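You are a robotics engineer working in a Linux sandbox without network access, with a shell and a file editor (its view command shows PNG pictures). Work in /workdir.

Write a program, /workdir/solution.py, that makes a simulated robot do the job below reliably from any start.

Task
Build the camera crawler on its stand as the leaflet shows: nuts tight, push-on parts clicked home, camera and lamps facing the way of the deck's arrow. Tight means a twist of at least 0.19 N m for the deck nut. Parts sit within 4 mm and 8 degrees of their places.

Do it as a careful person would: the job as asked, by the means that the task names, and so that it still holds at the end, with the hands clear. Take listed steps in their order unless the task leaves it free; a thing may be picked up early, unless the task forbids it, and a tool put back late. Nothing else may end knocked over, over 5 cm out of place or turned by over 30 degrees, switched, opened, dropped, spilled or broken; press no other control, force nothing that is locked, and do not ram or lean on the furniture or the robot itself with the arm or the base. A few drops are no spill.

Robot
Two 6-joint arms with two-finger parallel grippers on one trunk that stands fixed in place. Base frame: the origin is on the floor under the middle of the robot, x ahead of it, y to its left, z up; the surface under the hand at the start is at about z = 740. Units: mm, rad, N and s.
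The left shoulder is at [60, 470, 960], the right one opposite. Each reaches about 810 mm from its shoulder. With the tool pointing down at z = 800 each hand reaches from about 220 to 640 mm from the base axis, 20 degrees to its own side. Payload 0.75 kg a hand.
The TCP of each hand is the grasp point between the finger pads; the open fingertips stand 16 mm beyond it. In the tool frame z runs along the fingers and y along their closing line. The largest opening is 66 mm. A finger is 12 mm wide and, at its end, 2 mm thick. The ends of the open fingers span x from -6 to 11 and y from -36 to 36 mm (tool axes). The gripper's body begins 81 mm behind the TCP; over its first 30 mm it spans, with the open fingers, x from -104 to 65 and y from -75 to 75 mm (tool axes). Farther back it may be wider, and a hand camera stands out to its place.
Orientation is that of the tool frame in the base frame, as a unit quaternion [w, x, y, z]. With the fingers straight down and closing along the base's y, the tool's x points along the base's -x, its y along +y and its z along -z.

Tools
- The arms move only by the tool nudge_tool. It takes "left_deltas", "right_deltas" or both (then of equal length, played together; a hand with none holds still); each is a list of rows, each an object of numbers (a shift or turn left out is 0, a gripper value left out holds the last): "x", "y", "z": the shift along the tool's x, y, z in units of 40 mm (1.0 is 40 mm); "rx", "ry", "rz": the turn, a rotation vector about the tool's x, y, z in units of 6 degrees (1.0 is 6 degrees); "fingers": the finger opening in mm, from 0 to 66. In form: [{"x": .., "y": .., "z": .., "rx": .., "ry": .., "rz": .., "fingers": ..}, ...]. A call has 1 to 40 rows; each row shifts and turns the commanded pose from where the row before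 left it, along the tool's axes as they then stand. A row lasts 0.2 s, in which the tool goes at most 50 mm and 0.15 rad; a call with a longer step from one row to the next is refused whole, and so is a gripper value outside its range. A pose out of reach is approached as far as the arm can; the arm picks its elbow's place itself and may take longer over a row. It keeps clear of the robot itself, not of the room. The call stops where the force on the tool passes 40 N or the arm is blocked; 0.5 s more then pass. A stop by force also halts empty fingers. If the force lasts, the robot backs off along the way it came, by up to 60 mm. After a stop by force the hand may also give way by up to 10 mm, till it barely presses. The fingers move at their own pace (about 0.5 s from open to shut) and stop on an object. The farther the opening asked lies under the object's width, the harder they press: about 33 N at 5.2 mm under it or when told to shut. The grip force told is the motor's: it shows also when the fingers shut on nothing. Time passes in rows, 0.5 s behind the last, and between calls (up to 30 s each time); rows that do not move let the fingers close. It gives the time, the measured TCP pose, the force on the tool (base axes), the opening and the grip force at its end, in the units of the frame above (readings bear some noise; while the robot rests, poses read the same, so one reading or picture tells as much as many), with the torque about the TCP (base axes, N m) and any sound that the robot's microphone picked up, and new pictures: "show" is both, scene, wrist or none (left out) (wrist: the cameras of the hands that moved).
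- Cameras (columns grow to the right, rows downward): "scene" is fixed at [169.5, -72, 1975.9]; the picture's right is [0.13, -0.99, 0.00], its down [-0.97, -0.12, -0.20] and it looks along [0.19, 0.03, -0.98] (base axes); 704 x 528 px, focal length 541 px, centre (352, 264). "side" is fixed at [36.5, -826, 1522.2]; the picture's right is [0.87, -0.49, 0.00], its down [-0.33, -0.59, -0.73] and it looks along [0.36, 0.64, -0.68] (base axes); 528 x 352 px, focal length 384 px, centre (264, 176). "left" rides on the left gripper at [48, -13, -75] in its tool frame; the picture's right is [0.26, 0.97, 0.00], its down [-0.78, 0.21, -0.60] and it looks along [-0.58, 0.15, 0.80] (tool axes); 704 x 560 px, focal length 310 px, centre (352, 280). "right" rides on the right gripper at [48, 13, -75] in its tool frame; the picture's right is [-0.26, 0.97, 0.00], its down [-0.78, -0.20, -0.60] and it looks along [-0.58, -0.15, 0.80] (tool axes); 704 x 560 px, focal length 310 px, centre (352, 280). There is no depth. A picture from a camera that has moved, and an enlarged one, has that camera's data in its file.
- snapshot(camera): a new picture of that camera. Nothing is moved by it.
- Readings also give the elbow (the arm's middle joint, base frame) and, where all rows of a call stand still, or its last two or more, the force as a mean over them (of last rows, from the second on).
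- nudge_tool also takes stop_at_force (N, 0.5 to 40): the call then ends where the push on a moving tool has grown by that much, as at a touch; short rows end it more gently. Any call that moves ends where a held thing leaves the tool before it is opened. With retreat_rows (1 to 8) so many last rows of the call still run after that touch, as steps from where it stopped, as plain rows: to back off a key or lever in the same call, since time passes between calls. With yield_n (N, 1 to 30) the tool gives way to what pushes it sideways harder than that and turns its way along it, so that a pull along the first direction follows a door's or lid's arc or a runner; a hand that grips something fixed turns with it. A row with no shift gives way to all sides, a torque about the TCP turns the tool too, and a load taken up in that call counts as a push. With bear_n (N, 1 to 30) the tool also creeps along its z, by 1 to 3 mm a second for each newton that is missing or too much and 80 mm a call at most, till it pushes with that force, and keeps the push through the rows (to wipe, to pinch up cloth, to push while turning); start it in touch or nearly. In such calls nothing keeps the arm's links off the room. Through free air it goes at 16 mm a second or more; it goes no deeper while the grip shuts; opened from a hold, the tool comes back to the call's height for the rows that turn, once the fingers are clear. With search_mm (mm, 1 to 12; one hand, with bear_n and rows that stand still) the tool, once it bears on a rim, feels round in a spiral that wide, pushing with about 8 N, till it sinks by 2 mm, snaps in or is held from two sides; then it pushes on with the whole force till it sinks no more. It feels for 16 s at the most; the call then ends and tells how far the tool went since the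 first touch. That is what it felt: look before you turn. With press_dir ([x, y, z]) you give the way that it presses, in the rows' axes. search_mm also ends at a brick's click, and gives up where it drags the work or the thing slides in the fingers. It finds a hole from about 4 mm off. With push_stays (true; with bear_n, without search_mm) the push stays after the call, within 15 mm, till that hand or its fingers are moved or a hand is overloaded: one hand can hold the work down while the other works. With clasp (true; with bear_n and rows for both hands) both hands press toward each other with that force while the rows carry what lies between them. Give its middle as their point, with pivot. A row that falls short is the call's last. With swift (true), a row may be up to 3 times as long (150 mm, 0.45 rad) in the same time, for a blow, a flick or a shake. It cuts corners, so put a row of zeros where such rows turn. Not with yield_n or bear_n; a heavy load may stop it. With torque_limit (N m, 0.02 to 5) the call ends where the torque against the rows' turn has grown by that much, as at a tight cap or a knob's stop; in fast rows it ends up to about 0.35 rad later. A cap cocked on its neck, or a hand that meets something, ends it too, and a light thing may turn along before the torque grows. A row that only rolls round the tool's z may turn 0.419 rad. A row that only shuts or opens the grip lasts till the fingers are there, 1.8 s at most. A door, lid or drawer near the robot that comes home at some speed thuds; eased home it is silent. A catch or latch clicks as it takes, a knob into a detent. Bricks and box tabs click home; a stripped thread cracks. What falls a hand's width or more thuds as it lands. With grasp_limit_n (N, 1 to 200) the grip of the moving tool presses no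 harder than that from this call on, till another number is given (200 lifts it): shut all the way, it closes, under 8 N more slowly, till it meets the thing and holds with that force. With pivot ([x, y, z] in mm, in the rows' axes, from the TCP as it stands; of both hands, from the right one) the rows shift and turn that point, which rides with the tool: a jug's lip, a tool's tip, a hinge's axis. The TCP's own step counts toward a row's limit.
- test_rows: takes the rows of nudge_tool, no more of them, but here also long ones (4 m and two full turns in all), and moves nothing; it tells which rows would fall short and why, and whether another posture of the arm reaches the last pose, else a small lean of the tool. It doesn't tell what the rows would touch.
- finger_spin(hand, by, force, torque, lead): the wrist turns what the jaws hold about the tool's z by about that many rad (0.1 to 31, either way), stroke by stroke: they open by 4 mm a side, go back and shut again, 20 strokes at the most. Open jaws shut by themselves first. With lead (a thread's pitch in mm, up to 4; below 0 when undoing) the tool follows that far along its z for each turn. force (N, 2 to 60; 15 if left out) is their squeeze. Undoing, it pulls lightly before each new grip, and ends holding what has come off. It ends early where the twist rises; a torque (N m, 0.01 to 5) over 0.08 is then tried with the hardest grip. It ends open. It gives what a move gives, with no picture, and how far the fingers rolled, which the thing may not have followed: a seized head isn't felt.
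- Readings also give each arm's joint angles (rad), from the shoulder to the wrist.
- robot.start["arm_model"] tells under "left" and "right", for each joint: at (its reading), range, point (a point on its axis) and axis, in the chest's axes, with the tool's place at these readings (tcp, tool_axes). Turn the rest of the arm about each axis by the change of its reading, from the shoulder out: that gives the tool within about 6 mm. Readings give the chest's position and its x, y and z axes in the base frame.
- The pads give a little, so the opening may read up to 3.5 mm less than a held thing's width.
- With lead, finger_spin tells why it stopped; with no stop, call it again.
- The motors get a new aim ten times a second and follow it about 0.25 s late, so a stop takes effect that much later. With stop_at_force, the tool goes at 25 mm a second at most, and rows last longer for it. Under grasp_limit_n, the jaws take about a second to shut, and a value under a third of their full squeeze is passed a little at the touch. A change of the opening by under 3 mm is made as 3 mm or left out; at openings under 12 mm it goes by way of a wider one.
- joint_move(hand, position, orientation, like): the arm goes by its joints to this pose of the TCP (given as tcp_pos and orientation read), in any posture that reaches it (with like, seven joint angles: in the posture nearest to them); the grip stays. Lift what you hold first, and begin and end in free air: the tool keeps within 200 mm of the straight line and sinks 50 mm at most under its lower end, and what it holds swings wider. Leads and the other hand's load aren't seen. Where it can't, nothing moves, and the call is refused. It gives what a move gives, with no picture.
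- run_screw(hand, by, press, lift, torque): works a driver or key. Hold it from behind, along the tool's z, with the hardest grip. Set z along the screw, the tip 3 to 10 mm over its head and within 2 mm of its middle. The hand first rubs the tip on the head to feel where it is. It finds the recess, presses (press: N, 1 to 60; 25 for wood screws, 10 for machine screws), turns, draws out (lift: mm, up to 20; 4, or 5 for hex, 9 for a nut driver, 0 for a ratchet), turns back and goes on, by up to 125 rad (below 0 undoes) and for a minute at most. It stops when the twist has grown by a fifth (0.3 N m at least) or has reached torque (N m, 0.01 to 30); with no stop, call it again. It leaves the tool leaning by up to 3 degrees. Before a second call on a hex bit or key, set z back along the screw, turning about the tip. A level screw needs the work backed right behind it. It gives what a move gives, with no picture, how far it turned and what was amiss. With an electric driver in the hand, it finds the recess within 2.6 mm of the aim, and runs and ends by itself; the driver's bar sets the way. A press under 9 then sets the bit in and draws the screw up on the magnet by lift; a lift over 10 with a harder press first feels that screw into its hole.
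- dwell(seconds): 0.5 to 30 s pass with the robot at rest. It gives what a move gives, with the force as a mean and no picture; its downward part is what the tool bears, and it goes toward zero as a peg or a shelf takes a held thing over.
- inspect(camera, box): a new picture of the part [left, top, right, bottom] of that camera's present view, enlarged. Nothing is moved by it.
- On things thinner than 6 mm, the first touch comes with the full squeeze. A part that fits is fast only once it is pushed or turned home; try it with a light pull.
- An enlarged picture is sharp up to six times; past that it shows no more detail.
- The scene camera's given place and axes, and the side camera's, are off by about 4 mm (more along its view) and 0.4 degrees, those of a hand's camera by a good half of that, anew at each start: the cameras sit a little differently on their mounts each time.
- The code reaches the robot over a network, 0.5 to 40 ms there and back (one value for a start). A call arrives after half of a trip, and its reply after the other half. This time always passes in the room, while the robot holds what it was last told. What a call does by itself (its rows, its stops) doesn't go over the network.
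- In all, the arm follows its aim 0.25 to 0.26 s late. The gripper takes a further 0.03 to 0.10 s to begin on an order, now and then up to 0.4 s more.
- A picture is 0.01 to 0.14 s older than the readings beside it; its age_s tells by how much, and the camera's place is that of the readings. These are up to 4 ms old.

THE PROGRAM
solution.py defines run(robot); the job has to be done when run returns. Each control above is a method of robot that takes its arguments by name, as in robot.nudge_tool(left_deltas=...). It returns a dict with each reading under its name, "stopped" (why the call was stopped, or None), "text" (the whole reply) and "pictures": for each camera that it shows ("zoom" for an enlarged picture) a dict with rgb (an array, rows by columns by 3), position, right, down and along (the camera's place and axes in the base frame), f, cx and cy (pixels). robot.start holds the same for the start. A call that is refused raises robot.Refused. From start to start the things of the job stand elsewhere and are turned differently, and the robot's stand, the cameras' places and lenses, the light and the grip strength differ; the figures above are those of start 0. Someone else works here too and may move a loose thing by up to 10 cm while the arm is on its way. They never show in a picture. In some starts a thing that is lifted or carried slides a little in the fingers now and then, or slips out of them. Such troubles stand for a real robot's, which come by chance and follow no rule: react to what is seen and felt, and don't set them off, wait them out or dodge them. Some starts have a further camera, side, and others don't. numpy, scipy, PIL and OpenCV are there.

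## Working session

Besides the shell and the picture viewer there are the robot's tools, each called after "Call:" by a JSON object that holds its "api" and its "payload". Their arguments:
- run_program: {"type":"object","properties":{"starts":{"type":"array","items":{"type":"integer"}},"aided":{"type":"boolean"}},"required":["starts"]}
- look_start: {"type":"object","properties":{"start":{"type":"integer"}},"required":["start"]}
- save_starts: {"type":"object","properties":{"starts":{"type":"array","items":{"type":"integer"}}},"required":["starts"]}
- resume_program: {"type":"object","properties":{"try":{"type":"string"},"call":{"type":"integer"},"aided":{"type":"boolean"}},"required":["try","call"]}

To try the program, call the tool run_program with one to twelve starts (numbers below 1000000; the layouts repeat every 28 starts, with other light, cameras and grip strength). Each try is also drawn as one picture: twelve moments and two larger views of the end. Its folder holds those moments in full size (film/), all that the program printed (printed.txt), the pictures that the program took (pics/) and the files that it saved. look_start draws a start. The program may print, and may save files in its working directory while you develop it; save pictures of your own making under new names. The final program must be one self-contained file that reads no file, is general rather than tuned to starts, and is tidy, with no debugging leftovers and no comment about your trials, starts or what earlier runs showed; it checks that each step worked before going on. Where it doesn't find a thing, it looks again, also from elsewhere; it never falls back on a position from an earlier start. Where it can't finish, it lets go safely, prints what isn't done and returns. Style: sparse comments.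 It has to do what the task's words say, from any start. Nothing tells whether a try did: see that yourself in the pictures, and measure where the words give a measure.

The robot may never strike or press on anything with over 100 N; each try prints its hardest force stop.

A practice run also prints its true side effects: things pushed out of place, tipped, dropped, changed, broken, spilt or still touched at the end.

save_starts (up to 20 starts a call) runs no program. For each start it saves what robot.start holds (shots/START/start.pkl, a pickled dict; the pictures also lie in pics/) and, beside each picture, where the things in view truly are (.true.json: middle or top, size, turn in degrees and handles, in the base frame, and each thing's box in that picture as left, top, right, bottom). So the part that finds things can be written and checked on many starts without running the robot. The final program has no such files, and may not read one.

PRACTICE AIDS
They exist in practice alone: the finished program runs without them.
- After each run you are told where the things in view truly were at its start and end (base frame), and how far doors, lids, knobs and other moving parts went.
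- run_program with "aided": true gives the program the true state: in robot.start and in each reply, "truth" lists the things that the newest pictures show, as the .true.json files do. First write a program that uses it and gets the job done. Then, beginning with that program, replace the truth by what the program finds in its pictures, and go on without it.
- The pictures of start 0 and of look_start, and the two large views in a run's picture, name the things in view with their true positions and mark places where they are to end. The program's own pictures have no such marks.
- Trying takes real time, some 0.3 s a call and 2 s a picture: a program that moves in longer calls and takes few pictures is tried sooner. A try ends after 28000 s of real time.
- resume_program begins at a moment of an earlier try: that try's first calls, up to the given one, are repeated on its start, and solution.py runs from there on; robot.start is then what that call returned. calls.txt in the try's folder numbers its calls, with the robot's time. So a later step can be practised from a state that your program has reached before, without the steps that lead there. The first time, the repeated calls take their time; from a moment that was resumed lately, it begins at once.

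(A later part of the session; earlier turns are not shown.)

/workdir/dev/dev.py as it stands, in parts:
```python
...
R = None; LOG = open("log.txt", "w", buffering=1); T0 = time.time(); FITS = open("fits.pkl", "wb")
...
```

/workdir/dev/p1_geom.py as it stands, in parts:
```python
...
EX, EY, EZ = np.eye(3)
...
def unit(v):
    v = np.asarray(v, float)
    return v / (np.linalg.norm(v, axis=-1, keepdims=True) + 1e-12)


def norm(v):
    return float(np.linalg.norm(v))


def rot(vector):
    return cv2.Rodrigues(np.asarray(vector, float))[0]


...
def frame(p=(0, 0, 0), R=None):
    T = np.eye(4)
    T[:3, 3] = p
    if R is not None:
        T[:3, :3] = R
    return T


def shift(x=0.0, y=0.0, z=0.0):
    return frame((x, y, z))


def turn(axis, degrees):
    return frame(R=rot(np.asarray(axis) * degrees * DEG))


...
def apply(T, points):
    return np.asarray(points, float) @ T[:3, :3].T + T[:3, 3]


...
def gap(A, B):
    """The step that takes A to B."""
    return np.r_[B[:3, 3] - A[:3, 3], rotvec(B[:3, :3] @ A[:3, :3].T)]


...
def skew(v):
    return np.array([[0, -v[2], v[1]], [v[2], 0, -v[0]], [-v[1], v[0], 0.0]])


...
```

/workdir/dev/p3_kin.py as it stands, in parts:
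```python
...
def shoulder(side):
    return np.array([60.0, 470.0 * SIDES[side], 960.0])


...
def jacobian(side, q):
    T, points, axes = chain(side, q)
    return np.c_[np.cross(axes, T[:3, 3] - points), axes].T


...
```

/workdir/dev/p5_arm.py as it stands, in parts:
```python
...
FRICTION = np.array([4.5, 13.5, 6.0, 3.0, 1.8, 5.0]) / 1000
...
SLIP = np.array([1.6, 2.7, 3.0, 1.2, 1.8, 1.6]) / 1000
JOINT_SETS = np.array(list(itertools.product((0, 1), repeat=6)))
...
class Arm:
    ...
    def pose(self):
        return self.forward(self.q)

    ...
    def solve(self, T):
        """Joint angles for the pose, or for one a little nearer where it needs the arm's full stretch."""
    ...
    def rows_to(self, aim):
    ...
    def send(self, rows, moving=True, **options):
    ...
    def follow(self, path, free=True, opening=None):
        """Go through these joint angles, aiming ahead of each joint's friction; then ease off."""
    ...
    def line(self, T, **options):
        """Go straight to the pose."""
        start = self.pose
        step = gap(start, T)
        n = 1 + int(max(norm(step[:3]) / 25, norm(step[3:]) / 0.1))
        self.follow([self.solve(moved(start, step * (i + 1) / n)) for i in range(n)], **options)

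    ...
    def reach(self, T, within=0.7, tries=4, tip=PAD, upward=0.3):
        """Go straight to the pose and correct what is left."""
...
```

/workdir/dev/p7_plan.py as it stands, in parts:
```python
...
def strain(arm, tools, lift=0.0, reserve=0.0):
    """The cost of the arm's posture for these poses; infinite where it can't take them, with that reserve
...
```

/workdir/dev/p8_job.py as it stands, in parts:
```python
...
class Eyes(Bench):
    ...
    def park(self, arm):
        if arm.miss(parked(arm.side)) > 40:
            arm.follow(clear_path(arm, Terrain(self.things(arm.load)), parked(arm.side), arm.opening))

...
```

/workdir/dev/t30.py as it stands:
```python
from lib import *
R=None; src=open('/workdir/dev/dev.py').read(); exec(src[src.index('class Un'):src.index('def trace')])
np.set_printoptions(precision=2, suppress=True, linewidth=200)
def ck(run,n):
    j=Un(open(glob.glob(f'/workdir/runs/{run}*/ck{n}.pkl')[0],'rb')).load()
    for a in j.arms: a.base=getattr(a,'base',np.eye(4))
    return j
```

```bash
cd /workdir/dev; sed -n 451,887p p8_job.py
```

```text
    def let_go(self, arm):
        thing, tool = arm.load, arm.pose
        thing.T = tool @ arm.hold
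        opening = access(Terrain(self.things(thing)), thing.kind, arm.pick.grip, thing.T, tool, True)[1]
        arm.grip(opening)
        arm.load = None
        self.withdraw(arm, way_out(thing.kind, thing.T, tool))

    def withdraw(self, arm, way=None):
        tool = arm.pose
        for height in (6, 30):
            arm.line(frame(height * (way_up(tool) if way is None else way)) @ tool)
        arm.line(raised(arm, arm.pose, 20))
        arm.anchor()

    def lay(self, arm, T):
        thing = arm.load
        self.travel(arm, raised(arm, T @ inv(arm.hold), 30))
        if not arm.holding:
            raise Trouble(f"the {thing.kind.name} slipped out")
        self.look_in_hand(arm, 3)

        def goal(height):
            return shift(z=height) @ T @ inv(arm.hold)

        try:
            self.lower(arm, goal(0), EZ, (18, 8))
        except Trouble:
            cv2.circle(self.ground, (T[:2, 3] - AREA_LO).astype(int)[::-1].tolist(), 45, 0, -1)
            raise
        arm.reach(goal(8), 1.5, 2)
        arm.line(goal(-0.5), free=False)
        self.let_go(arm)
        thing.T = T

    def drag(self):
        """Tow the stand to its station by one of its tabs."""
        stand, tab = self.stand, self.tow[0]
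        before = stand.T
        leg = best_tow(self.arms, Terrain(self.things(stand)), self.stand_way(), tab)
        if leg is None:
            self.station = self.tow = None
            raise Trouble("the stand can't be got at")
        arm, grip, path = leg
        self.travel(arm, self.over(arm, path[0], 60), WIDEST)
        if not self.look(arm, stand):
            raise Trouble("the stand is not where it was")
        hold, width = inv(before) @ path[0], STAND.widths[grip]
        self.pinch(arm, stand, stand.T @ hold, width + 22, width)
        with suppress(Trouble):
            self.haul(arm, hold, apply(path[-1], PAD)[:2])
        arm.bias = arm.sag
        arm.line(arm.pose, free=False)
        arm.grip(width + 22)
        arm.line(frame(25 * way_up(arm.pose)) @ arm.pose)
        self.travel(arm, self.over(arm, stand.T @ hold, 60), WIDEST)
        if not self.look(arm, stand):
            raise Trouble("the stand was lost from view")
        if norm(apply(stand.T, tab)[:2] - self.tow[1]) < 15:
            self.tow = None
            self.plan_for(STAND.twin_near(stand.T, self.station.T))
            astray = self.tows < 2 and self.snags()
        else:
            astray = norm(apply(stand.T, tab) - apply(path[-1], PAD)) > 20
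        if astray:
            self.station = self.tow = None
            self.tows += 1

    def haul(self, arm, hold, goal):
        """Draw the pinched tab to the goal, stride by stride, leaning as far ahead as the soft joints need."""
        stand, tab, width, gone = self.stand, self.tow[0], arm.width, []
        ahead = unit(np.r_[goal - apply(arm.pose, PAD)[:2], 0])
        arm.bias = arm.sag + arm.give(11 * ahead, PAD)
        while (goal - apply(arm.pose, PAD)[:2]) @ ahead[:2] > 4:
            before = arm.pose
            arm.bias = arm.sag + np.clip(arm.bias - arm.sag, -MOST_GIVE, MOST_GIVE)
            arm.line(towing_way(stand.T, tab, goal)[1] @ hold)
            gone.append((arm.pose - before)[:3, 3] @ ahead)
            trace("drag", gap(stand.T @ hold, arm.pose), arm.force, arm.width, gone[-1], ((arm.bias - arm.sag) * 1e3).round())  #D
            if arm.width < width - 4 or len(gone) > 5 and sum(gone[-4:]) < 5:
                raise Trouble("the stand does not follow")
            stand.T = towed(stand.T, tab, apply(arm.pose, PAD)[None, :2])[0]
            view, pin = arm.picture().shrunk(2), apply(stand.T, tab)
            found = max((fit([view], STAND.shape, stand.T, spread((6, 6, 0.5), (0.3, 0.3, 8)), self.around(view, stand),
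                             start=frame(pin) @ turn(EZ, a) @ frame(-pin) @ stand.T) for a in (0, -4, 4, -8, 8)), key=lambda f: f.score)
            trace("fit", "tow", view, stand, found)  #D
            if found.score > 0.25:
                stand.T = levelled(found.T)

    def set_up(self):
        view = self.survey()
        if self.missing(STAND) or self.missing(RACK) + self.missing(BOARD) > 1:
            raise Trouble("the stand and the kit can't be found")
        self.calibrate(view)
        self.calibrated = True

    def put_aside(self, part, seats, away_from=None):
        """Lay the part ready for one of the seats; tells whether there was a way."""
        for _ in range(7):
            if self.way_aside(part, seats, away_from) is None:
                break
            route = self.take(part, lambda: self.way_aside(part, seats, away_from))
            self.lay(route.pick.arm, route.put.part)
            trace("checkpoint", self)  #D
            if route.relays <= 1:
                return True
        return False

    def unblock(self, part):
        return any([self.put_aside(t, self.empty_seats(t.kind), part) for t in self.blockers(part)])

    def lay_out(self):
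        """Lay the misplaced parts ready; one that can't be got at may come free when the others are moved."""
        waiting = [(part, seat) for part, seat in self.misplaced() if not self.put_aside(part, [seat])]
        for part, seat in waiting:
            if not self.tow or self.in_the_way(part, 0):
                self.unblock(part)
            self.put_aside(part, [seat])

    def place_stand(self):
        if self.station is None:
            self.look_about(KINDS[3:])
            self.choose_station()
            self.laid_out = False
        elif not self.laid_out:
            self.lay_out()
            self.laid_out = True
        else:
            self.drag()
            self.laid_out = bool(self.tow)

    def aim_at(self, arm, seat, goal):
        """Bring the held part close over its seat and measure both; goal gives the tool's pose for a height."""
        seen = []
        for pose in self.peeks(arm, seat.base, self.over(arm, goal(seat.depth + 10), 25, round(arm.width))):
            self.travel(arm, pose)
            self.check_hold(arm, 4)
            seen.append(self.look_at_crawler(arm, seat.base, 6))
            if seen[-1] > 1:
                break
        else:
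            if not np.isnan(seen).all():
                raise Trouble("the crawler is not where it was")
        low = goal(HELD_ABOVE.get(seat.kind, 0) + 5)
        if arm.swing > 0.25 and not np.isfinite(strain(arm, low) + crowding(Terrain(self.things(arm.load)), low, arm.width)):
            raise Trouble(f"the {seat.kind.name} has swung in the fingers")
        self.travel(arm, raised(arm, goal(seat.depth + 10), 25))
        arm.reach(goal(seat.depth + 8), 1.0, 2)
        self.check_hold(arm, 2)
        if self.look_at_crawler(arm, seat.base, 2) < 0.55:
            raise Trouble("the crawler has moved")

    def insert(self, arm, seat, twin):
        """Put the held part on its seat, as far as it goes in the fingers, and let go."""
        def goal(height, aside=(0, 0)):
            return seat.T @ shift(*aside, height) @ twin @ inv(arm.hold)

        def place():
            return (inv(seat.T) @ arm.pose @ arm.hold)[:3, 3] - twin[:3, 3]

        def sink(aside):
            """Go down till the part stops; tells whether it has gone in."""
            while (level := place()[2]) > floor + 2:
                arm.line(goal(max(min(level - step, seat.depth - step + 1), floor - 1), aside), free=False)
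                tell("down")  #D
                if level - place()[2] < step / 3:
                    break
            return place()[2] < max(floor + 2, seat.depth - 4.5)

        def peck(aside):
            arm.line(goal(place()[2] + 3, aside), free=False)
            return sink(aside)

        def tell(what):  #D
            trace("say", what, seat.kind.name, mmdeg(gap(seat.T @ twin, arm.pose @ arm.hold)), "F", arm.force, "w", arm.width, f"t {R.clock:.0f}")  #D

        floor, step = (10, 3) if seat.kind is BUMPER else (0, 4.5)
        arm.snapped, self.target = False, seat
        for aside in ((0, 0), (0, 0), (2, 0), (-2, 0), (0, 2), (0, -2)):
            self.aim_at(arm, seat, goal)
            trace("relative", arm.load, seat)  #D
            arm.reach(goal(seat.depth + 3.5, aside), 0.5, 4, (arm.hold @ inv(twin))[:3, 3])
            trace("hover", self, seat, twin)  #D
            tell("hover")  #D
            if not sink(aside):
                if seat.kind in (BUMPER, BAR, NUT):
                    any(peck(aside + off) for off in PECKS)
                else:
                    arm.feel(12, 4)
                    tell("felt")  #D
            self.look_in_hand(arm, 3, (0, -7, 7, -15, 15))
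            tell("seen")  #D
            inside = place()[2] < max(floor + 2.5, seat.depth - 5) and norm(place()[:2]) < 4.5 and (seat.kind is not NUT or place()[2] > 2.2)
            if inside and seat.push_on and not arm.snapped:
                arm.press(25, arm.hold[:3, 3], apply(goal(-5), arm.hold[:3, 3])[2])
                inside = place()[2] < 4
            if inside or arm.snapped:
                break
            self.back_out(arm, seat.depth + 12 - place()[2])
        else:
            raise Trouble(f"the {seat.kind.name} does not go on")
        part = arm.load
        self.let_go(arm)
        self.loose.remove(part)
        seat.filled, seat.fast, self.target = True, arm.snapped, None

    def back_out(self, arm, height):
        arm.line(shift(z=height) @ arm.pose)
        arm.line(raised(arm, arm.pose, 20))

    def handiest(self, tools, opening):
        """The arm and the one of these tool poses that suit each other best."""
        terrain, options = Terrain(self.things()), []
        for arm in self.arms:
            costs = strain(arm, tools, 12) + (arm.miss(parked(arm.side)) < 40)
            options += [(cost + crowding(terrain, tool, opening), arm, tool) for cost, tool in zip(costs, tools) if np.isfinite(cost)]
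        cost, arm, tool = min(options, key=lambda o: o[0], default=(np.inf, None, None))
        if not np.isfinite(cost):
            raise Trouble("neither hand can get there")
        return arm, tool

    def pat(self, seat, off):
        """Press the part down with the fingertips; off is its pose over the seat. Tells whether they got down to its top's place."""
        opening, poses = PRESSES[seat.kind]
        top = apply(poses[0], TIP)
        lift = max(apply(seat.T @ off, seat.shape.skin)[:, 2].max() - apply(seat.T, seat.shape.skin)[:, 2].max(), 0) + 8
        arm, tool = self.handiest(shift(z=lift) @ (seat.T @ seat.kind.twins[:24 if seat.kind in (NUT, ANTENNA) else 1, None] @ poses).reshape(-1, 4, 4), opening)
        self.travel(arm, raised(arm, tool, 25), opening)
        arm.reach(tool, 1.0, 3, TIP)
        arm.snapped = False
        arm.press(25 if seat.push_on else 5, TIP, apply(seat.T, top)[2] - (5 if seat.push_on else 1.5))
        over = apply(inv(seat.T) @ arm.pose, TIP)[2] - top[2]
        trace("say", "pat", over)  #D
        self.withdraw(arm)
        seat.fast = seat.fast or arm.snapped
        return abs(over) < 2.5

    def stroke(self, arm, drags):
        """Turn the pinched nut as far as the wrist goes, by small steps once its twist grows beyond the drags of free turning.
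        Gives the most twist that it has stood, and the hand's places while it turned freely."""
        places, rises, origin = [arm.pose[:3, 3]], [], None
        while arm.q[5] < 2.65 and arm.width > 20:
            near = origin is not None
            twist = arm.roll(0.05 if near else min(1.38, 2.75 - arm.q[5]), torque_limit=0.4 if near else 0.12)
            rises.append(twist - np.median(drags or [min(twist, 0.15)]))
            trace("say", "roll", arm.q[5], twist, rises[-1], arm.width, arm.pose[:3, 3] - places[0], arm.reply["stopped"] is not None)  #D
            if rises[-1] > TIGHT:
                return rises[-1], places
            if near and norm((arm.pose[:3, 3] - origin)[:2]) > 1.6:
                return np.mean(sorted(rises)[-3:]), places
            if max(rises[-2:]) > 0.08 or arm.reply["stopped"]:
                origin = origin if near else arm.pose[:3, 3]
            else:
                origin = None
                drags.append(twist)
                places.append(arm.pose[:3, 3])
        return 0.0, places

    def tighten(self, seat):
        """Screw the nut down stroke by stroke, till it is tight or the fingers keep slipping on it at twist enough."""
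        tools = shift(z=6) @ seat.T @ np.array(spins(90)) @ shift(z=18 + PAD[2]) @ turn(EY, 180)
        arm, tool = self.handiest(tools, 34)
        centre, drags, twists = tool[:3, 3].copy(), [], [0.0]
        self.travel(arm, raised(arm, tool, 45), 34)
        try:
            for stroke in range(13):
                start = arm.solve(frame(centre - min(0.86 * stroke, 6) * EZ, tool[:3, :3]))
                start[5] = -2.75
                arm.follow([np.r_[arm.q[:5], start[5]]])
                if not stroke:
                    arm.reach(raised(arm, arm.forward(start), 22), 1.0, 2, PAD * EZ)
                arm.reach(arm.forward(start), 0.7, 3, PAD * EZ)
                arm.grip(0)
                if not 20 < arm.width < 27:
                    raise Trouble("the nut is not between the fingers")
                twist, places = self.stroke(arm, drags)
                twists = sorted(twists + [twist])
                seat.threaded |= twist > 0.12
                if twists[-1] > TIGHT or twists[-2] > TIGHT - 0.06:
                    seat.fast = True
                    return
                if len(places) == 5:
                    centre[:2] = np.mean(places, 0)[:2]
                arm.follow([arm.q], free=False)
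                arm.grip(34)
        finally:
            arm.follow([arm.q], free=False)
            arm.grip(34)
            self.withdraw(arm)

    def finish(self, seat):
        """See that the part on this seat is home and fast; else it is loose again."""
        off, sights, down = None, [], 0
        for attempt in range(4):
            if not seat.fast:
                off = self.look_at_seat(seat, sights)
            trace("truth", seat)  #D
            home = off is not None and -5 < off[2, 3] < (6 if down else 2.5) and angle(off[:3, 2], EZ) < 4.5 and norm(off[:2, 3]) < 3.5
            if seat.fast or home and seat.kind is not NUT and down >= 3 * seat.push_on:
                seat.done = True
                return
            if off is None or norm(off[:2, 3]) > 7 or attempt == 3:
                break
            if seat.kind is NUT and off[2, 3] < 9:
                self.tighten(seat)
            else:
                down += self.pat(seat, off)
            trace("checkpoint", self)  #D
        if seat.threaded:
            raise Trouble("a deck nut can't be made tight")
        seat.filled = False
        if off is None:
            self.ghosts.append(seat.middle + 100 * EZ)
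        else:
            self.loose.append(Thing(seat.kind, seat.T @ off))
        raise Trouble(f"the {seat.kind.name} is not home")

    def fit_next(self, kind):
        self.look_about([kind])
        pairs = self.pairs(kind, self.things())
        if not pairs:
            raise Missing(f"a {kind.name} can't be found")
        part, seat, route = min(pairs, key=lambda pair: not self.in_the_way(pair[0], 0))
        if cost_of(route) > RELAY and self.unblock(part):
            return
        route = self.take(part, lambda: self.routes([part], [seat], self.things())[0][0])
        if route.relays:
            self.lay(route.pick.arm, route.put.part)
        else:
            self.insert(route.pick.arm, seat, inv(seat.entry) @ route.put.part)

    def advance(self):
        """Do the next thing that is due."""
        if not self.calibrated:
            return self.set_up()
        self.reserve = RESERVE * (self.station is None or bool(self.tow) or not self.laid_out)
        if self.reserve:
            return self.place_stand()
        seat = next(s for s in self.seats if not s.done)
        waiting = [s for s in self.seats if s.filled and not s.done]
        strays = [t for t in self.parts if t.kind is not seat.kind and self.in_the_way(t, 0)]
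        if waiting:
            self.finish(waiting[0])
        elif not strays or not self.put_aside(strays[0], self.empty_seats(strays[0].kind)):
            self.fit_next(seat.kind)

    def place_for(self, arm):
        """Where the held thing can be laid down as it is held; best where it came from."""
        thing, terrain = arm.load, Terrain(self.things(arm.load))
        places = free_places(self.arms, thing.kind, Terrain(self.things(thing) + self.seats), self.ground)
        usable = lookup(self.ground, arm.pick.part[:3, 3]) and not self.in_the_way(Thing(thing.kind, arm.pick.part), 0)
        back = lookalikes(thing.kind, arm.pick.part) if usable else []
        parts = np.concatenate([np.reshape(back, (-1, 4, 4)), (np.reshape(places, (-1, 1, 4, 4)) @ thing.kind.twins).reshape(-1, 4, 4)])
        tools = parts @ inv(arm.hold)
        costs = strain(arm, tools, 30) + 3 * (np.arange(len(parts)) >= len(back))
        for i in np.argsort(costs)[:np.isfinite(costs).sum()]:
            if crowding(terrain, tools[i], arm.width + 8) < 4:
                return parts[i]
        T = arm.pick.tool @ arm.hold
        return shift(z=-terrain.room(apply(T, thing.shape.skin))) @ T

    def empty_hands(self):
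        """Put down what is held and get the hands clear."""
        for arm in self.arms:
            if arm.load and not arm.holding:
                self.loose.remove(arm.load)
                arm.load.T, thing, arm.load = arm.pose @ arm.hold, arm.load, None
                if self.target and norm((thing.middle - self.target.middle)[:2]) < 20:
                    self.target.filled = True
            if arm.load:
                arm.line(raised(arm, arm.pose, 30))
                self.look_in_hand(arm, 6)
                self.lay(arm, self.place_for(arm))
            elif arm.miss(parked(arm.side)) > 40:
                arm.grip(min(arm.width + 8, WIDEST))
                self.withdraw(arm)
        self.target = None

    def doubt(self):
        """Have the parts that merely lie on their seats, and aren't covered, looked at again."""
        covered = any(s.filled and s.kind is DECK for s in self.seats)
        for seat in self.seats:
            if seat.kind in (BUMPER, BAR) or seat.kind in (WHEEL, BATTERY) and not covered:
                seat.done = False

    def build(self):
        failures, most, troubled, checked = 0, 0, False, False
        for _ in range(160):
            done = sum(s.done for s in self.seats)
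            if done > most:
                failures, most = 0, done
            if self.seats and done == len(self.seats):
                if checked:
                    return
                checked = True
                self.doubt()
            try:
                if troubled:
                    self.empty_hands()
                    self.survey()
                troubled, self.last_hold = False, None
                self.advance()
                trace("checkpoint", self)  #D
            except (Trouble, ValueError, self.robot.Refused) as trouble:
                trace("trouble", trouble)  #D
                failures, troubled = failures + (3 if isinstance(trouble, Missing) else 1), True
                if failures > PATIENCE:
                    raise
                if self.last_hold:
                    self.shunned[self.last_hold[0]][self.last_hold[1]] += 3
                if failures % 4 == 3:
                    self.doubt()
        raise Trouble("it takes too many steps")

    def stand_down(self):
        """Put down what is held, or else let go of it where it is, and park the arms."""
        with suppress(Trouble, ValueError, self.robot.Refused):
            self.empty_hands()
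        for arm in self.arms:
            with suppress(Trouble, ValueError, self.robot.Refused):
                if arm.load:
                    arm.line(shift(z=-Terrain(self.things(arm.load)).room(apply(arm.pose @ arm.hold, arm.load.shape.skin))) @ arm.pose)
                    self.let_go(arm)
                self.park(arm)


def run(robot):
    job = Job(robot)
    try:
        job.build()
    except (Trouble, ValueError, robot.Refused) as trouble:
        print(f"Stopped: {trouble}.")
    finally:
        job.stand_down()
        undone = [seat.kind.name for seat in job.seats if not seat.done] if job.seats else ["everything"]
        print(f"Not done: {', '.join(undone)}." if undone else "The crawler is built.")
```

```bash
cd /workdir/dev; cat t53.py; python t53.py '04[056]' | tail -40; cat t50.py
```

```text
import re,glob,sys,numpy as np
def v(l): return np.array(re.search(r'\[([^]]*)\]',l[l.index(']')+1:]).group(1).split(),float)
res={}
for d in sorted(glob.glob('/workdir/runs/'+sys.argv[1]+'_start*')):
    cur=None
    for l in open(d+'/log.txt'):
        m=re.search(r'say (hover|down|felt|seen) ([a-z ]+) \[',l)
        if not m: continue
        w,k=m.groups(); x=v(l)
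        if w=='hover': cur=dict(n=0,felt=False,first=None)
        elif cur is None: continue
        elif w=='down': cur['n']+=1; cur['last']=x; cur['first']=x if cur['first'] is None else cur['first']
        elif w=='felt': cur['felt']=True
        else:
            res.setdefault(k,[]).append(f"{np.hypot(*cur['first'][:2]):.1f}{'F' if cur['felt'] else 'd%d'%cur['n']}>{x[2]:.0f}"+(f"(!{np.hypot(*x[:2]):.0f})" if np.hypot(*x[:2])>4 else '')+(f"(t{np.hypot(*x[3:5]):.0f})" if np.hypot(*x[3:5])>6 else '')); cur=None
for k,r in res.items(): print(k,len(r),' '.join(r))
chassis 23 0.7d2>1 0.3d2>1 1.1F>1 0.3d2>1 1.9d3>1 0.4d2>0 1.2d3>2 1.1d2>1 3.5F>11(!5) 1.5d1>2 0.8F>0 1.3d3>0 1.6d3>0 1.1d3>1 3.3F>9(!9) 3.1F>0 3.5F>4(!9) 1.9d4>0 0.9d2>1 0.8d3>0 0.3d2>1 1.2d2>0 0.7d3>0
wheel unit 87 1.4d3>0 0.5F>2 0.2d4>1 2.0F>1 2.2F>1 1.6F>-0 1.0F>15(!6)(t10) 1.6F>3 1.9d4>11(!7)(t6) 1.1d2>8 1.2F>8 0.4d3>2 1.6F>1 2.8F>15 0.7d4>-0 0.6d4>-1 2.4F>13(!10) 1.0d4>-1 1.1F>0 0.1F>3 1.5F>1 0.9d4>2 3.3F>16 1.9d6>2 0.5F>-0 1.0F>2 0.9d5>2 2.0F>10(!6) 1.7F>9 0.8F>-2 0.6d4>1 0.7F>1 0.9d5>2 2.5F>15 2.6F>1 2.6F>0 2.2F>10(!9) 1.5d5>7 1.1d5>2 1.0d3>2 0.8F>2 0.7F>0 0.8F>-3 0.5F>-1 1.2d5>-0 0.8F>1 0.9F>2 2.3F>-0 0.5F>10 2.6F>17 1.2F>1 3.3F>1 0.7F>3 1.8F>-1 1.3F>-1 0.9F>1 1.9F>2 1.6d5>-0 2.4F>0 0.6d3>11 1.2F>0 1.4F>0 0.9d5>0 1.6F>14(!8) 0.4F>2 1.6F>8(t12) 0.6F>2 1.6F>8(!7) 0.5d3>10 2.4F>0(!4) 0.3d5>1 0.7d3>11 1.2d5>-2(t9) 0.3F>2 0.3F>0 0.9d4>9 1.1F>8(t11) 0.8d3>1 2.0d4>1 2.2F>-1 0.5d5>1 2.5F>1 1.4d2>1 1.9F>2 1.1F>1 1.6F>12 1.8F>12
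battery 17 1.5F>1 0.5d3>1 0.4d3>0 0.9d3>0 0.1d3>2 0.4d3>1 0.7F>12(!6) 0.8d4>0 0.6d3>1 0.5d3>1 1.7d4>0 0.9d2>2 0.7d3>2 0.3d4>0 1.0d3>1 0.2d3>1 1.3F>0
bumper 37 0.5d2>9 0.1d30>17 0.5d2>9 2.2d8>12 2.7d7>13(t9) 5.1d27>16(!11) 1.2d2>10 1.0d2>12 0.4d9>11 0.4d2>9 0.1d2>12 0.4d2>11 1.3d31>18 0.8d3>11 0.7d2>17(!21)(t32) 0.4d3>10 2.3d10>12 0.9d2>8 1.4d11>9 3.0d10>11 1.4d5>12 1.8d6>10 1.1d3>11 0.6d2>11 1.1d4>11 1.3d3>8 1.5d13>12 0.3d4>10 0.5d2>11 1.4d2>9 1.1d2>12 1.1d8>11 1.1d3>12 1.1d2>8 0.9d3>11 1.2d2>10 0.4d2>12
deck 16 0.9F>14 1.2d4>-0 0.5d4>1 1.1d5>0 2.6F>0 1.3d6>1 0.6d5>0 0.8d3>1 1.1d4>0 0.7d5>1 0.9F>0 2.0F>0 0.9d5>1 2.6F>-0 0.8d4>8 4.1F>-0
deck nut 33 0.7d3>7 1.3d3>6 0.8d3>6 0.3d4>6 0.6d3>6 0.6d4>6 2.8F>3(!9) 2.6F>-4(!18) 1.5d2>6 1.4F>4 0.9F>12 2.2F>12 3.2F>18 1.1d3>5 0.4d3>7 0.1d3>8 0.6d3>6 2.2d9>4 0.5d3>6 0.1d3>6 0.6d3>5 2.2d7>6 2.5d6>6 1.7d5>5 1.2d9>4 1.1d4>6 1.3d9>6 0.4d3>6 0.9d3>6 1.0d9>6 0.7d5>6 1.0d6>6 1.5d7>6
receiver 18 0.6F>2 0.2F>1 1.2F>1 0.7F>2 2.2F>3 2.6F>3 1.1F>2 0.4F>1 0.8F>1(t8) 0.9F>2 0.3F>-0(t11) 2.7F>3(t7) 0.4d2>3 2.8F>3 0.6F>2(t8) 0.4F>2 0.1F>1 0.5F>1
mast camera 11 1.2d6>1 1.6F>1 0.7d5>2 1.4d8>2 0.5d4>1 2.0F>2 2.7F>2 0.5d3>2 0.4d5>1 1.0d6>2 1.1d4>2
lamp 30 0.6F>1 0.8F>2 0.7F>-0 1.7F>1 0.4d2>2 0.9F>-0(t7) 0.5F>1 1.0F>-0 0.1d3>3 0.5d3>3 2.4F>11(!6) 1.1d3>1 1.6F>-0 0.5d3>0 1.2d3>6(t7) 1.3d5>3 0.7d3>1 1.3F>1(!9)(t14) 4.0F>3(!12)(t6) 2.5F>12(!6)(t8) 1.0F>13(!6)(t9) 4.8F>12(!10)(t8) 2.1F>12(!8)(t8) 1.9F>0 0.8F>-0 0.3F>-0 1.3F>-0 0.4d3>2 0.2d4>1 0.5d3>1
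antenna 28 0.6d4>2 0.4d3>1 1.6F>-0 1.6F>2 1.7F>-0 0.7F>0 0.3d3>1 1.2F>-1 3.6F>11(t14) 4.5F>11(!5)(t15) 4.5F>9(!7)(t16) 2.2F>6(t20) 1.6F>-0(!4)(t8) 0.9d3>2 1.4F>11(!5) 0.8F>-0 0.5F>1 0.9F>1 1.0d4>1 4.0F>10(!4)(t17) 0.3d3>2 1.1F>2 3.2F>10(!5)(t7) 0.5d4>1 2.1d4>2 2.2d6>1 0.6d2>6 0.6d2>1
roll bar 32 0.3d3>2 1.2d2>-0 0.2d9>2 1.5d2>3(!8) 1.9d4>4 3.8d5>2 1.7d2>0 1.6d3>-0 0.3d4>2 1.1d3>1 1.0d2>0 1.5d3>1 3.9d4>3 2.6d8>1(!5) 4.3d23>11(!18)(t10) 1.0d3>4(!21)(t10) 2.7d2>6(!27)(t16) 2.4d4>3(!32)(t17) 1.1d2>-2(!14)(t7) 1.6d1>1 2.1d6>0 1.4d3>1 0.9d16>2 1.0d8>2 0.4d3>2(!10)(t7) 2.9d6>2(!9) 3.8d3>5(!6) 2.8d3>3 1.1d4>1 0.5d5>1 3.1d5>2 0.9d2>-1(!4)
from t30 import *
import time
run,n,kn=sys.argv[1],int(sys.argv[2]),sys.argv[3]
b=ck(run,n); kind=next(k for k in KINDS if k.name.startswith(kn))
def tl(T): return round(angle(T[:3,2],-EZ))
def show(name,o):
    for i in range(len(o.cost)): o.check(i)
    k=np.flatnonzero(np.isfinite(o.cost)); print(name,len(o.cost),len(k),sorted({(int(o.arm[i]),int(o.grip[i]),tl(o.tool[i])) for i in k})[:24])
    return set(o.hold[k])
for t in [t for t in b.parts if t.kind is kind]:
  print('PART',t.middle,t.T[2,:3],t.votes,t.sure)
  for x in b.empty_seats(kind):
    print(x.middle,[round(norm((x.middle-shoulder(a.side))[:2])) for a in b.arms]); g=show('goal',b.goal([x]))
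    t0=time.time(); r=b.routes([t],[x],b.things())[0][0]; print('route',r and (r.cost,r.relays,r.pick.arm.side,r.pick.grip,r.put.part[:3,3]),time.time()-t0)
  st=show('start',b.ways_to_take(t,b.things())); P=b.places(t.kind,b.things(t)); pl=show('places',P)
  print(g&st,g&pl,len(st&pl))
  print(sorted({tuple(p[:3,3].round(-1)[:2].tolist()) for p in P.part}))
```

```bash
cd /workdir/dev; grep -hE "say (hover|down|felt|seen) wheel|relative" /workdir/runs/046_start1035/log.txt /workdir/runs/046_start1030/log.txt /workdir/runs/046_start1031/log.txt | cut -c1-150 | head -70
```

```text
[392] say hover wheel unit [ 1.2  0.  19.1  0.3 -0.5 -0.3] F [ 4.  -3.4 -1.4] w 33.30 t 789
[393] say down wheel unit [-0.9 -1.3 15.9 -0.1 -0.1 -0.1] F [-11.    7.1  -1.7] w 33.30 t 790
[394] say down wheel unit [-0.3 -1.2 12.9 -0.2 -0.  -0. ] F [-0.4  0.4 -1.9] w 33.30 t 792
[395] say down wheel unit [ 0.3 -1.5 12.8 -0.2 -0.1 -0.1] F [ 3.2 -2.   4.1] w 33.30 t 793
[396] say felt wheel unit [ 1.5 -3.  12.2 -1.1 -0.9  0.6] F [ 3.5 -3.6  7.3] w 33.30 t 810
[397] say seen wheel unit [ 1.6 -3.2 12.  -1.5 -0.7  0.7] F [ 3.5 -3.6  7.3] w 33.30 t 810
[412] say hover wheel unit [-0.4  0.1 18.7 -0.3 -0.6 -0.1] F [ 6.2 -4.6 -1.7] w 33.30 t 828
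[413] say down wheel unit [-1.6  0.9 17.5 -0.1 -0.1 -0.2] F [-9.1  4.9 -1.7] w 33.30 t 829
[414] say felt wheel unit [ 2.9 -2.3 11.3 -1.6 -1.6 -0.1] F [10.  -8.2  7.6] w 33.30 t 847
[415] say seen wheel unit [ 2.9 -2.4 11.6 -1.7 -1.5  0. ] F [10.  -8.2  7.6] w 33.30 t 847
[268] say hover wheel unit [ 0.4 -0.  19.8 -0.2  0.3  0. ] F [-0.9 -0.3 -1.2] w 33.30 t 542
[269] say down wheel unit [ 0.1  0.6 16.9  0.3 -0.2  0.1] F [-2.1 -5.1  1.2] w 33.30 t 543
[270] say down wheel unit [ 0.1  0.7 17.   0.3 -0.2  0.1] F [-1.7 -2.7  1.1] w 33.30 t 544
[271] say felt wheel unit [-2.2 -2.4  2.4  1.4 -0.7  0.2] F [-2.3 -3.7  2. ] w 33.30 t 553
[272] say seen wheel unit [-2.2 -2.5  2.4  1.2 -0.6  0.2] F [-2.3 -3.7  2. ] w 33.30 t 553
[305] say hover wheel unit [-0.4 -0.2 19.9  0.1 -0.1  0.2] F [-4.2 -2.9 -1.8] w 33.30 t 602
[306] say down wheel unit [ 1.4  0.8 14.1  0.2 -0.3 -0.2] F [ 1.9  0.9 -0.4] w 33.30 t 603
[307] say down wheel unit [ 1.7  1.  13.7  0.4 -0.4  0.1] F [-1.8 -1.   0.1] w 33.30 t 605
[308] say felt wheel unit [ 5.5  3.6  8.1  0.8 -1.7  0.5] F [6.6 9.4 7.5] w 33.30 t 622
[309] say seen wheel unit [ 5.7  3.7  8.   1.  -1.9  0.6] F [6.6 9.4 7.5] w 33.30 t 622
[330] say hover wheel unit [ 0.1 -0.2 19.5 -0.1  0.1  0.1] F [-0.5  0.1 -2.3] w 33.30 t 646
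[331] say down wheel unit [ 0.5  0.  13.3  0.1 -0.2 -0.3] F [-6.1 -5.6 -1.6] w 33.30 t 647
[332] say down wheel unit [ 0.7  0.2 10.6  0.1 -0.2 -0.2] F [-6.3 -4.3 -0.7] w 33.30 t 649
[333] say down wheel unit [ 1.4  1.   9.6  0.3 -0.4 -0.1] F [4.8 4.9 2.3] w 33.30 t 650
[334] say seen wheel unit [ 1.5  1.   9.5  0.4 -0.5 -0.1] F [4.8 4.9 2.3] w 33.30 t 650
[468] say hover wheel unit [-0.2  1.  18.4  0.2  0.9 -0.4] F [ 1.9 -0.5 -1.8] w 33.20 t 917
[469] say down wheel unit [ 2.4  0.1 16.8 -0.1 -0.3  0.3] F [ 1.9 -0.5  1.1] w 33.20 t 918
[470] say down wheel unit [ 2.4 -0.  16.9 -0.4 -0.3  0.3] F [-0.1  1.3  1.2] w 33.20 t 920
[471] say felt wheel unit [-2.1  3.5  0.4 -2.2 -1.9  0.1] F [ 2.5 -1.   3. ] w 33.20 t 936
[472] say seen wheel unit [-2.1  3.5  0.4 -2.2 -1.8  0.1] F [ 2.5 -1.   3. ] w 33.20 t 936
[502] say hover wheel unit [ 0.1 -0.  20.2  0.2 -0.2  0. ] F [ 2.5 -2.1 -1.6] w 33.40 t 975
[503] say down wheel unit [ 0.2  0.2 13.3 -0.1 -0.1  0.1] F [ 1.6 -1.7 -1.4] w 33.40 t 976
[504] say down wheel unit [ 0.1  0.5  9.3  0.  -0.2 -0.1] F [-0.2 -0.7 -1.8] w 33.40 t 978
[505] say down wheel unit [ 0.2 -0.1  6.  -0.1 -0.1 -0.2] F [-0.5  1.1 -3.6] w 33.40 t 979
[506] say down wheel unit [ 0.2  0.1  3.8 -0.  -0.1  0.1] F [-3.9  2.7 -1.9] w 33.40 t 980
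[507] say down wheel unit [ 0.6 -0.   0.8 -0.1 -0.1  0. ] F [ 3.  -2.  -0.8] w 33.40 t 982
[508] say seen wheel unit [ 0.7 -0.1  0.7 -0.2 -0.1  0.2] F [ 3.  -2.  -0.8] w 33.40 t 982
[545] say hover wheel unit [ 0.3  0.5 18.7 -0.1  0.1  0.1] F [ 6.9  9.9 -1.8] w 23.30 t 1038
[546] say down wheel unit [-0.1  0.7 13.8  0.2  0.   0.1] F [ 3.1  5.4 -2. ] w 23.30 t 1039
[547] say down wheel unit [-0.2 -0.4  9.7  0.  -0.1 -0.1] F [ 2.7  3.2 -1.9] w 23.30 t 1040
[548] say down wheel unit [-0.  -0.3  9.7 -0.1 -0.2  0. ] F [ -6.6 -10.4  -2.4] w 23.30 t 1042
[549] say seen wheel unit [-1.  -0.7 10.6 -2.2  1.8 -0.3] F [ -6.6 -10.4  -2.4] w 23.30 t 1042
[583] say hover wheel unit [-1.4 -1.2 18.   0.1  0.6  0.2] F [ 1.   2.7 -2.2] w 23.30 t 1089
[584] say down wheel unit [ 0.5 -1.1 13.9 -0.1  0.  -0.1] F [-0.8 -0.3 -2.4] w 23.30 t 1091
[585] say down wheel unit [-0.   2.1 11.7  0.2 -0.1 -0. ] F [ 7.2  8.4 -0.2] w 23.30 t 1092
[586] say down wheel unit [-0.9  1.2  7.1  0.1  0.  -0.1] F [-3.9 -3.  -5.7] w 23.30 t 1093
[587] say down wheel unit [ 0.5  1.9  4.7  0.2 -0.2 -0.1] F [ 8.2  9.2 -1.8] w 23.30 t 1095
[588] say down wheel unit [-0.   1.2 -0.4  0.1 -0.1 -0.2] F [11.7 12.1 -2.1] w 23.30 t 1096
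[589] say seen wheel unit [-0.3  0.1 -2.5 -8.4  2.8 -0.4] F [11.7 12.1 -2.1] w 23.30 t 1096
```

```bash
cd /workdir/dev; cat mk.sh; grep -n "EXPERIMENT" -B12 -A14 dev.py | sed -n 1,90p
```

```text
#!/bin/bash
# mk.sh [try call] [experiment.py] : dev build of solution.py
cd /workdir/dev; (echo 'import os; os.environ["OMP_NUM_THREADS"] = os.environ["OPENBLAS_NUM_THREADS"] = "1"'; cat p[1-9]_*.py dev.py; echo 'cv2.setNumThreads(1)') > ../solution.py
if [ -n "$2" ]; then echo "RESUME = ('$1', $2)" >> ../solution.py; shift 2; fi
if [ -n "$1" ]; then cat $1 >> ../solution.py; fi
python3 -m py_compile ../solution.py
53-            t = t["things"] if isinstance(t, dict) else t
54-            say("truth", [(x["name"].split()[-1], *x["centre"][:2], x["yaw"], x["tilt"], x["foot_top_z"]) for x in t if "centre" in x and (norm(np.array(x["centre"])[:2] - a[0].middle[:2]) < 12 and x["name"] in NAME and NAME[x["name"]] is a[0].kind or "chassis" in x["name"] or "stand" in x["name"])], "model", a[0].middle.round(1), round(heading(a[0].T)))
55-    elif what == "relative":
56-        if R.truth:
57-            t = R.truth["things"] if isinstance(R.truth, dict) else R.truth
58-            near = lambda thing: min([np.array(x["centre"]) - thing.middle for x in t if NAME.get(x["name"]) is thing.kind], key=norm, default=None)
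59-            e1, e2 = near(a[0]), near(a[1].base)
60-            if e1 is not None and e2 is not None: say("RELERR", a[0].kind.name, (e1 - e2).round(1), "tool", ((e1 - e2) @ next(x for x in JOB.arms if x.load).pose[:3, :3]).round(1), "base", e2.round(1))
61-    elif what == "trouble": say("TROUBLE", a[0], "@", [x.name for x in traceback.extract_tb(a[0].__traceback__)][1:], "" if isinstance(a[0], Trouble) else traceback.format_exc())
62-    elif what == "station": say("station", a[0][:2, 3], heading(a[0]), a[1], a[2])
63-    else: say(what, *a)
64-NAME={'work stand':STAND,'crawler chassis':CHASSIS,'crawler deck':DECK,'drive wheel unit':WHEEL,'battery pack':BATTERY,'crawler bumper':BUMPER,'radio receiver':RECEIVER,'mast camera':CAMERA,'deck nut':NUT,'roll bar':BAR}
65:VERBOSE = False; RESUME = None; EXPERIMENT = None
66-def run(robot):
67-    global R, JOB
68-    global RESUME
69-    if RESUME and not RESUME[1]:
70-        import glob
71-        cks = [(abs(float(l.split("clock ")[1].split()[0]) - robot.start["clock"]), int(l[1:l.index("]")]), p.split("/")[3]) for t in RESUME[0].split(",") for p in glob.glob(f"/workdir/runs/{t}*/log.txt") for l in open(p) if "CHECKPOINT" in l]
72-        RESUME = min(cks)[2], min(cks)[1]; print(min(cks))
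73-    R = Counted(robot, RESUME[1] if RESUME else 0)
74-    try:
75-        JOB = Un(open(f"/workdir/runs/{RESUME[0]}/ck{RESUME[1]}.pkl", "rb")).load() if RESUME else Job(R)
76-        if RESUME and RESUME[0] < '035':
77-            JOB.calibrated = JOB.laid_out = True; JOB.ghosts = []; JOB.shunned = Bench(JOB.arms).shunned
78-        if RESUME and RESUME[0] < '036':
79-            JOB.tows = 0
80-            for a in JOB.arms: a.sag = np.array([0, -0.022, -0.012, 0, 0, 0]) if a.adrift else a.bias
81-            for t in JOB.loose + JOB.seats:
82-                if t.kind is LAMP: t.votes = np.array([t.votes[0], 0, t.votes[1], 0])
83-        JOB.reserve = getattr(JOB,'reserve',0)
84-        JOB.shunned = {k: v if len(v) == 2 * len(k.grips) else np.zeros(2 * len(k.grips)) for k, v in JOB.shunned.items()}
85-        for x in JOB.seats: x.threaded = getattr(x, 'threaded', False)
86-        for a in JOB.arms: a.base = getattr(a, 'base', np.eye(4))
87:        (EXPERIMENT or Job.build)(JOB)
88-    except Exception:
89-        say(traceback.format_exc()); print(traceback.format_exc()[-300:])
90:    if not EXPERIMENT: JOB.stand_down()
91-    import resource
92-    print("rss", resource.getrusage(0).ru_maxrss // 1024, "done", sum(s.done for s in JOB.seats), "calls", R.n, f"real {time.time() - T0:.0f} cpu {time.process_time():.0f}", "filled", sum(s.filled for s in JOB.seats))
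```

```bash
cd /workdir/dev; cat > x.py <<'EOF'
def EXPERIMENT(job):
    rng = np.random.default_rng(int(R.start["left_tcp_pos"][0]))
    res = {k: [] for k in "ABC"}
    def follow2(arm, q, least):
        way = np.sign(q - arm.q) * (np.abs(q - arm.q) > least)
        q = np.where(way != 0, q, arm.q)
        arm.way = np.where(way != 0, way, arm.way)
        rows = arm.rows_to(q - arm.offsets + arm.bias + way * FRICTION) + [{}, {}] + arm.rows_to(q - arm.offsets + arm.bias)
        arm.send(rows)
    def subset(arm, T, tip):
        lever = np.eye(6)
        lever[:3, 3:] = -skew(arm.pose[:3, :3] @ tip)
        weights = np.array([[1], [1], [0.5], [50], [50], [50]]) * lever
        J, miss = weights @ jacobian(arm.side, arm.q), weights @ gap(arm.pose, T)
        steps = np.linalg.pinv(J * JOINT_SETS[:, None], 1e-6) @ miss * JOINT_SETS
        slips = np.linalg.norm(J, axis=0) * SLIP * JOINT_SETS * np.where(steps * arm.way > 0, 0.5, 1)
        return steps[np.argmin(((steps @ J.T - miss) ** 2 + slips ** 2).sum(1))]
    for arm in job.arms:
        for other in job.arms:
            if other is not arm: job.park(other)
        for trial in range(8):
            while True:
                p = np.array([rng.uniform(300, 560), rng.uniform(-150, 150), 900.])
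                out = p - shoulder(arm.side)
                T = frame(p, rot(EZ * np.arctan2(out[1], out[0]))) @ turn(EY, 180 - rng.choice([0, 15, 30, 45])) @ turn(EX, rng.choice([-15, 0, 15])) @ turn(EZ, rng.choice([0, 90, 180, -90]))
                if strain(arm, T, 45) < 3: break
            tip = np.array([3.6, 0, 25.])
            arm.follow([arm.solve(shift(z=45) @ T)])
            for m in rng.permutation(list("ABC" * 2)):
                arm.line(shift(*rng.normal(0, 5, 2), 40) @ T)
                arm.reach(shift(z=8) @ T, 1.0, 2)
                arm.reach(shift(z=3.5) @ T, 0.5, 4, tip)
                h = apply(arm.pose, tip) - apply(T, tip)
                G = shift(z=min(h[2] - 4.5, -3.5)) @ T
                if m == "A": arm.line(G, free=False)
                if m == "B": follow2(arm, arm.solve(G), SLIP * 1.3)
                if m == "C": follow2(arm, arm.q + subset(arm, G, tip), 1e-4)
                e = apply(arm.pose, tip) - apply(G, tip)
                u = unit(out * (1, 1, 0)); v = np.cross(EZ, u)
                res[m].append((h @ u, h @ v, e @ u, e @ v, e[2]))
    for m, r in res.items():
        r = np.array(r); print(m, "rms hover/down", np.sqrt((r ** 2).mean(0)).round(2), "mean", r.mean(0).round(2), "P<1", (np.abs(r[:, 2:4]).max(1) < 0.9).mean().round(2))
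EOF
./mk.sh x.py
```

```text
(no output)
```

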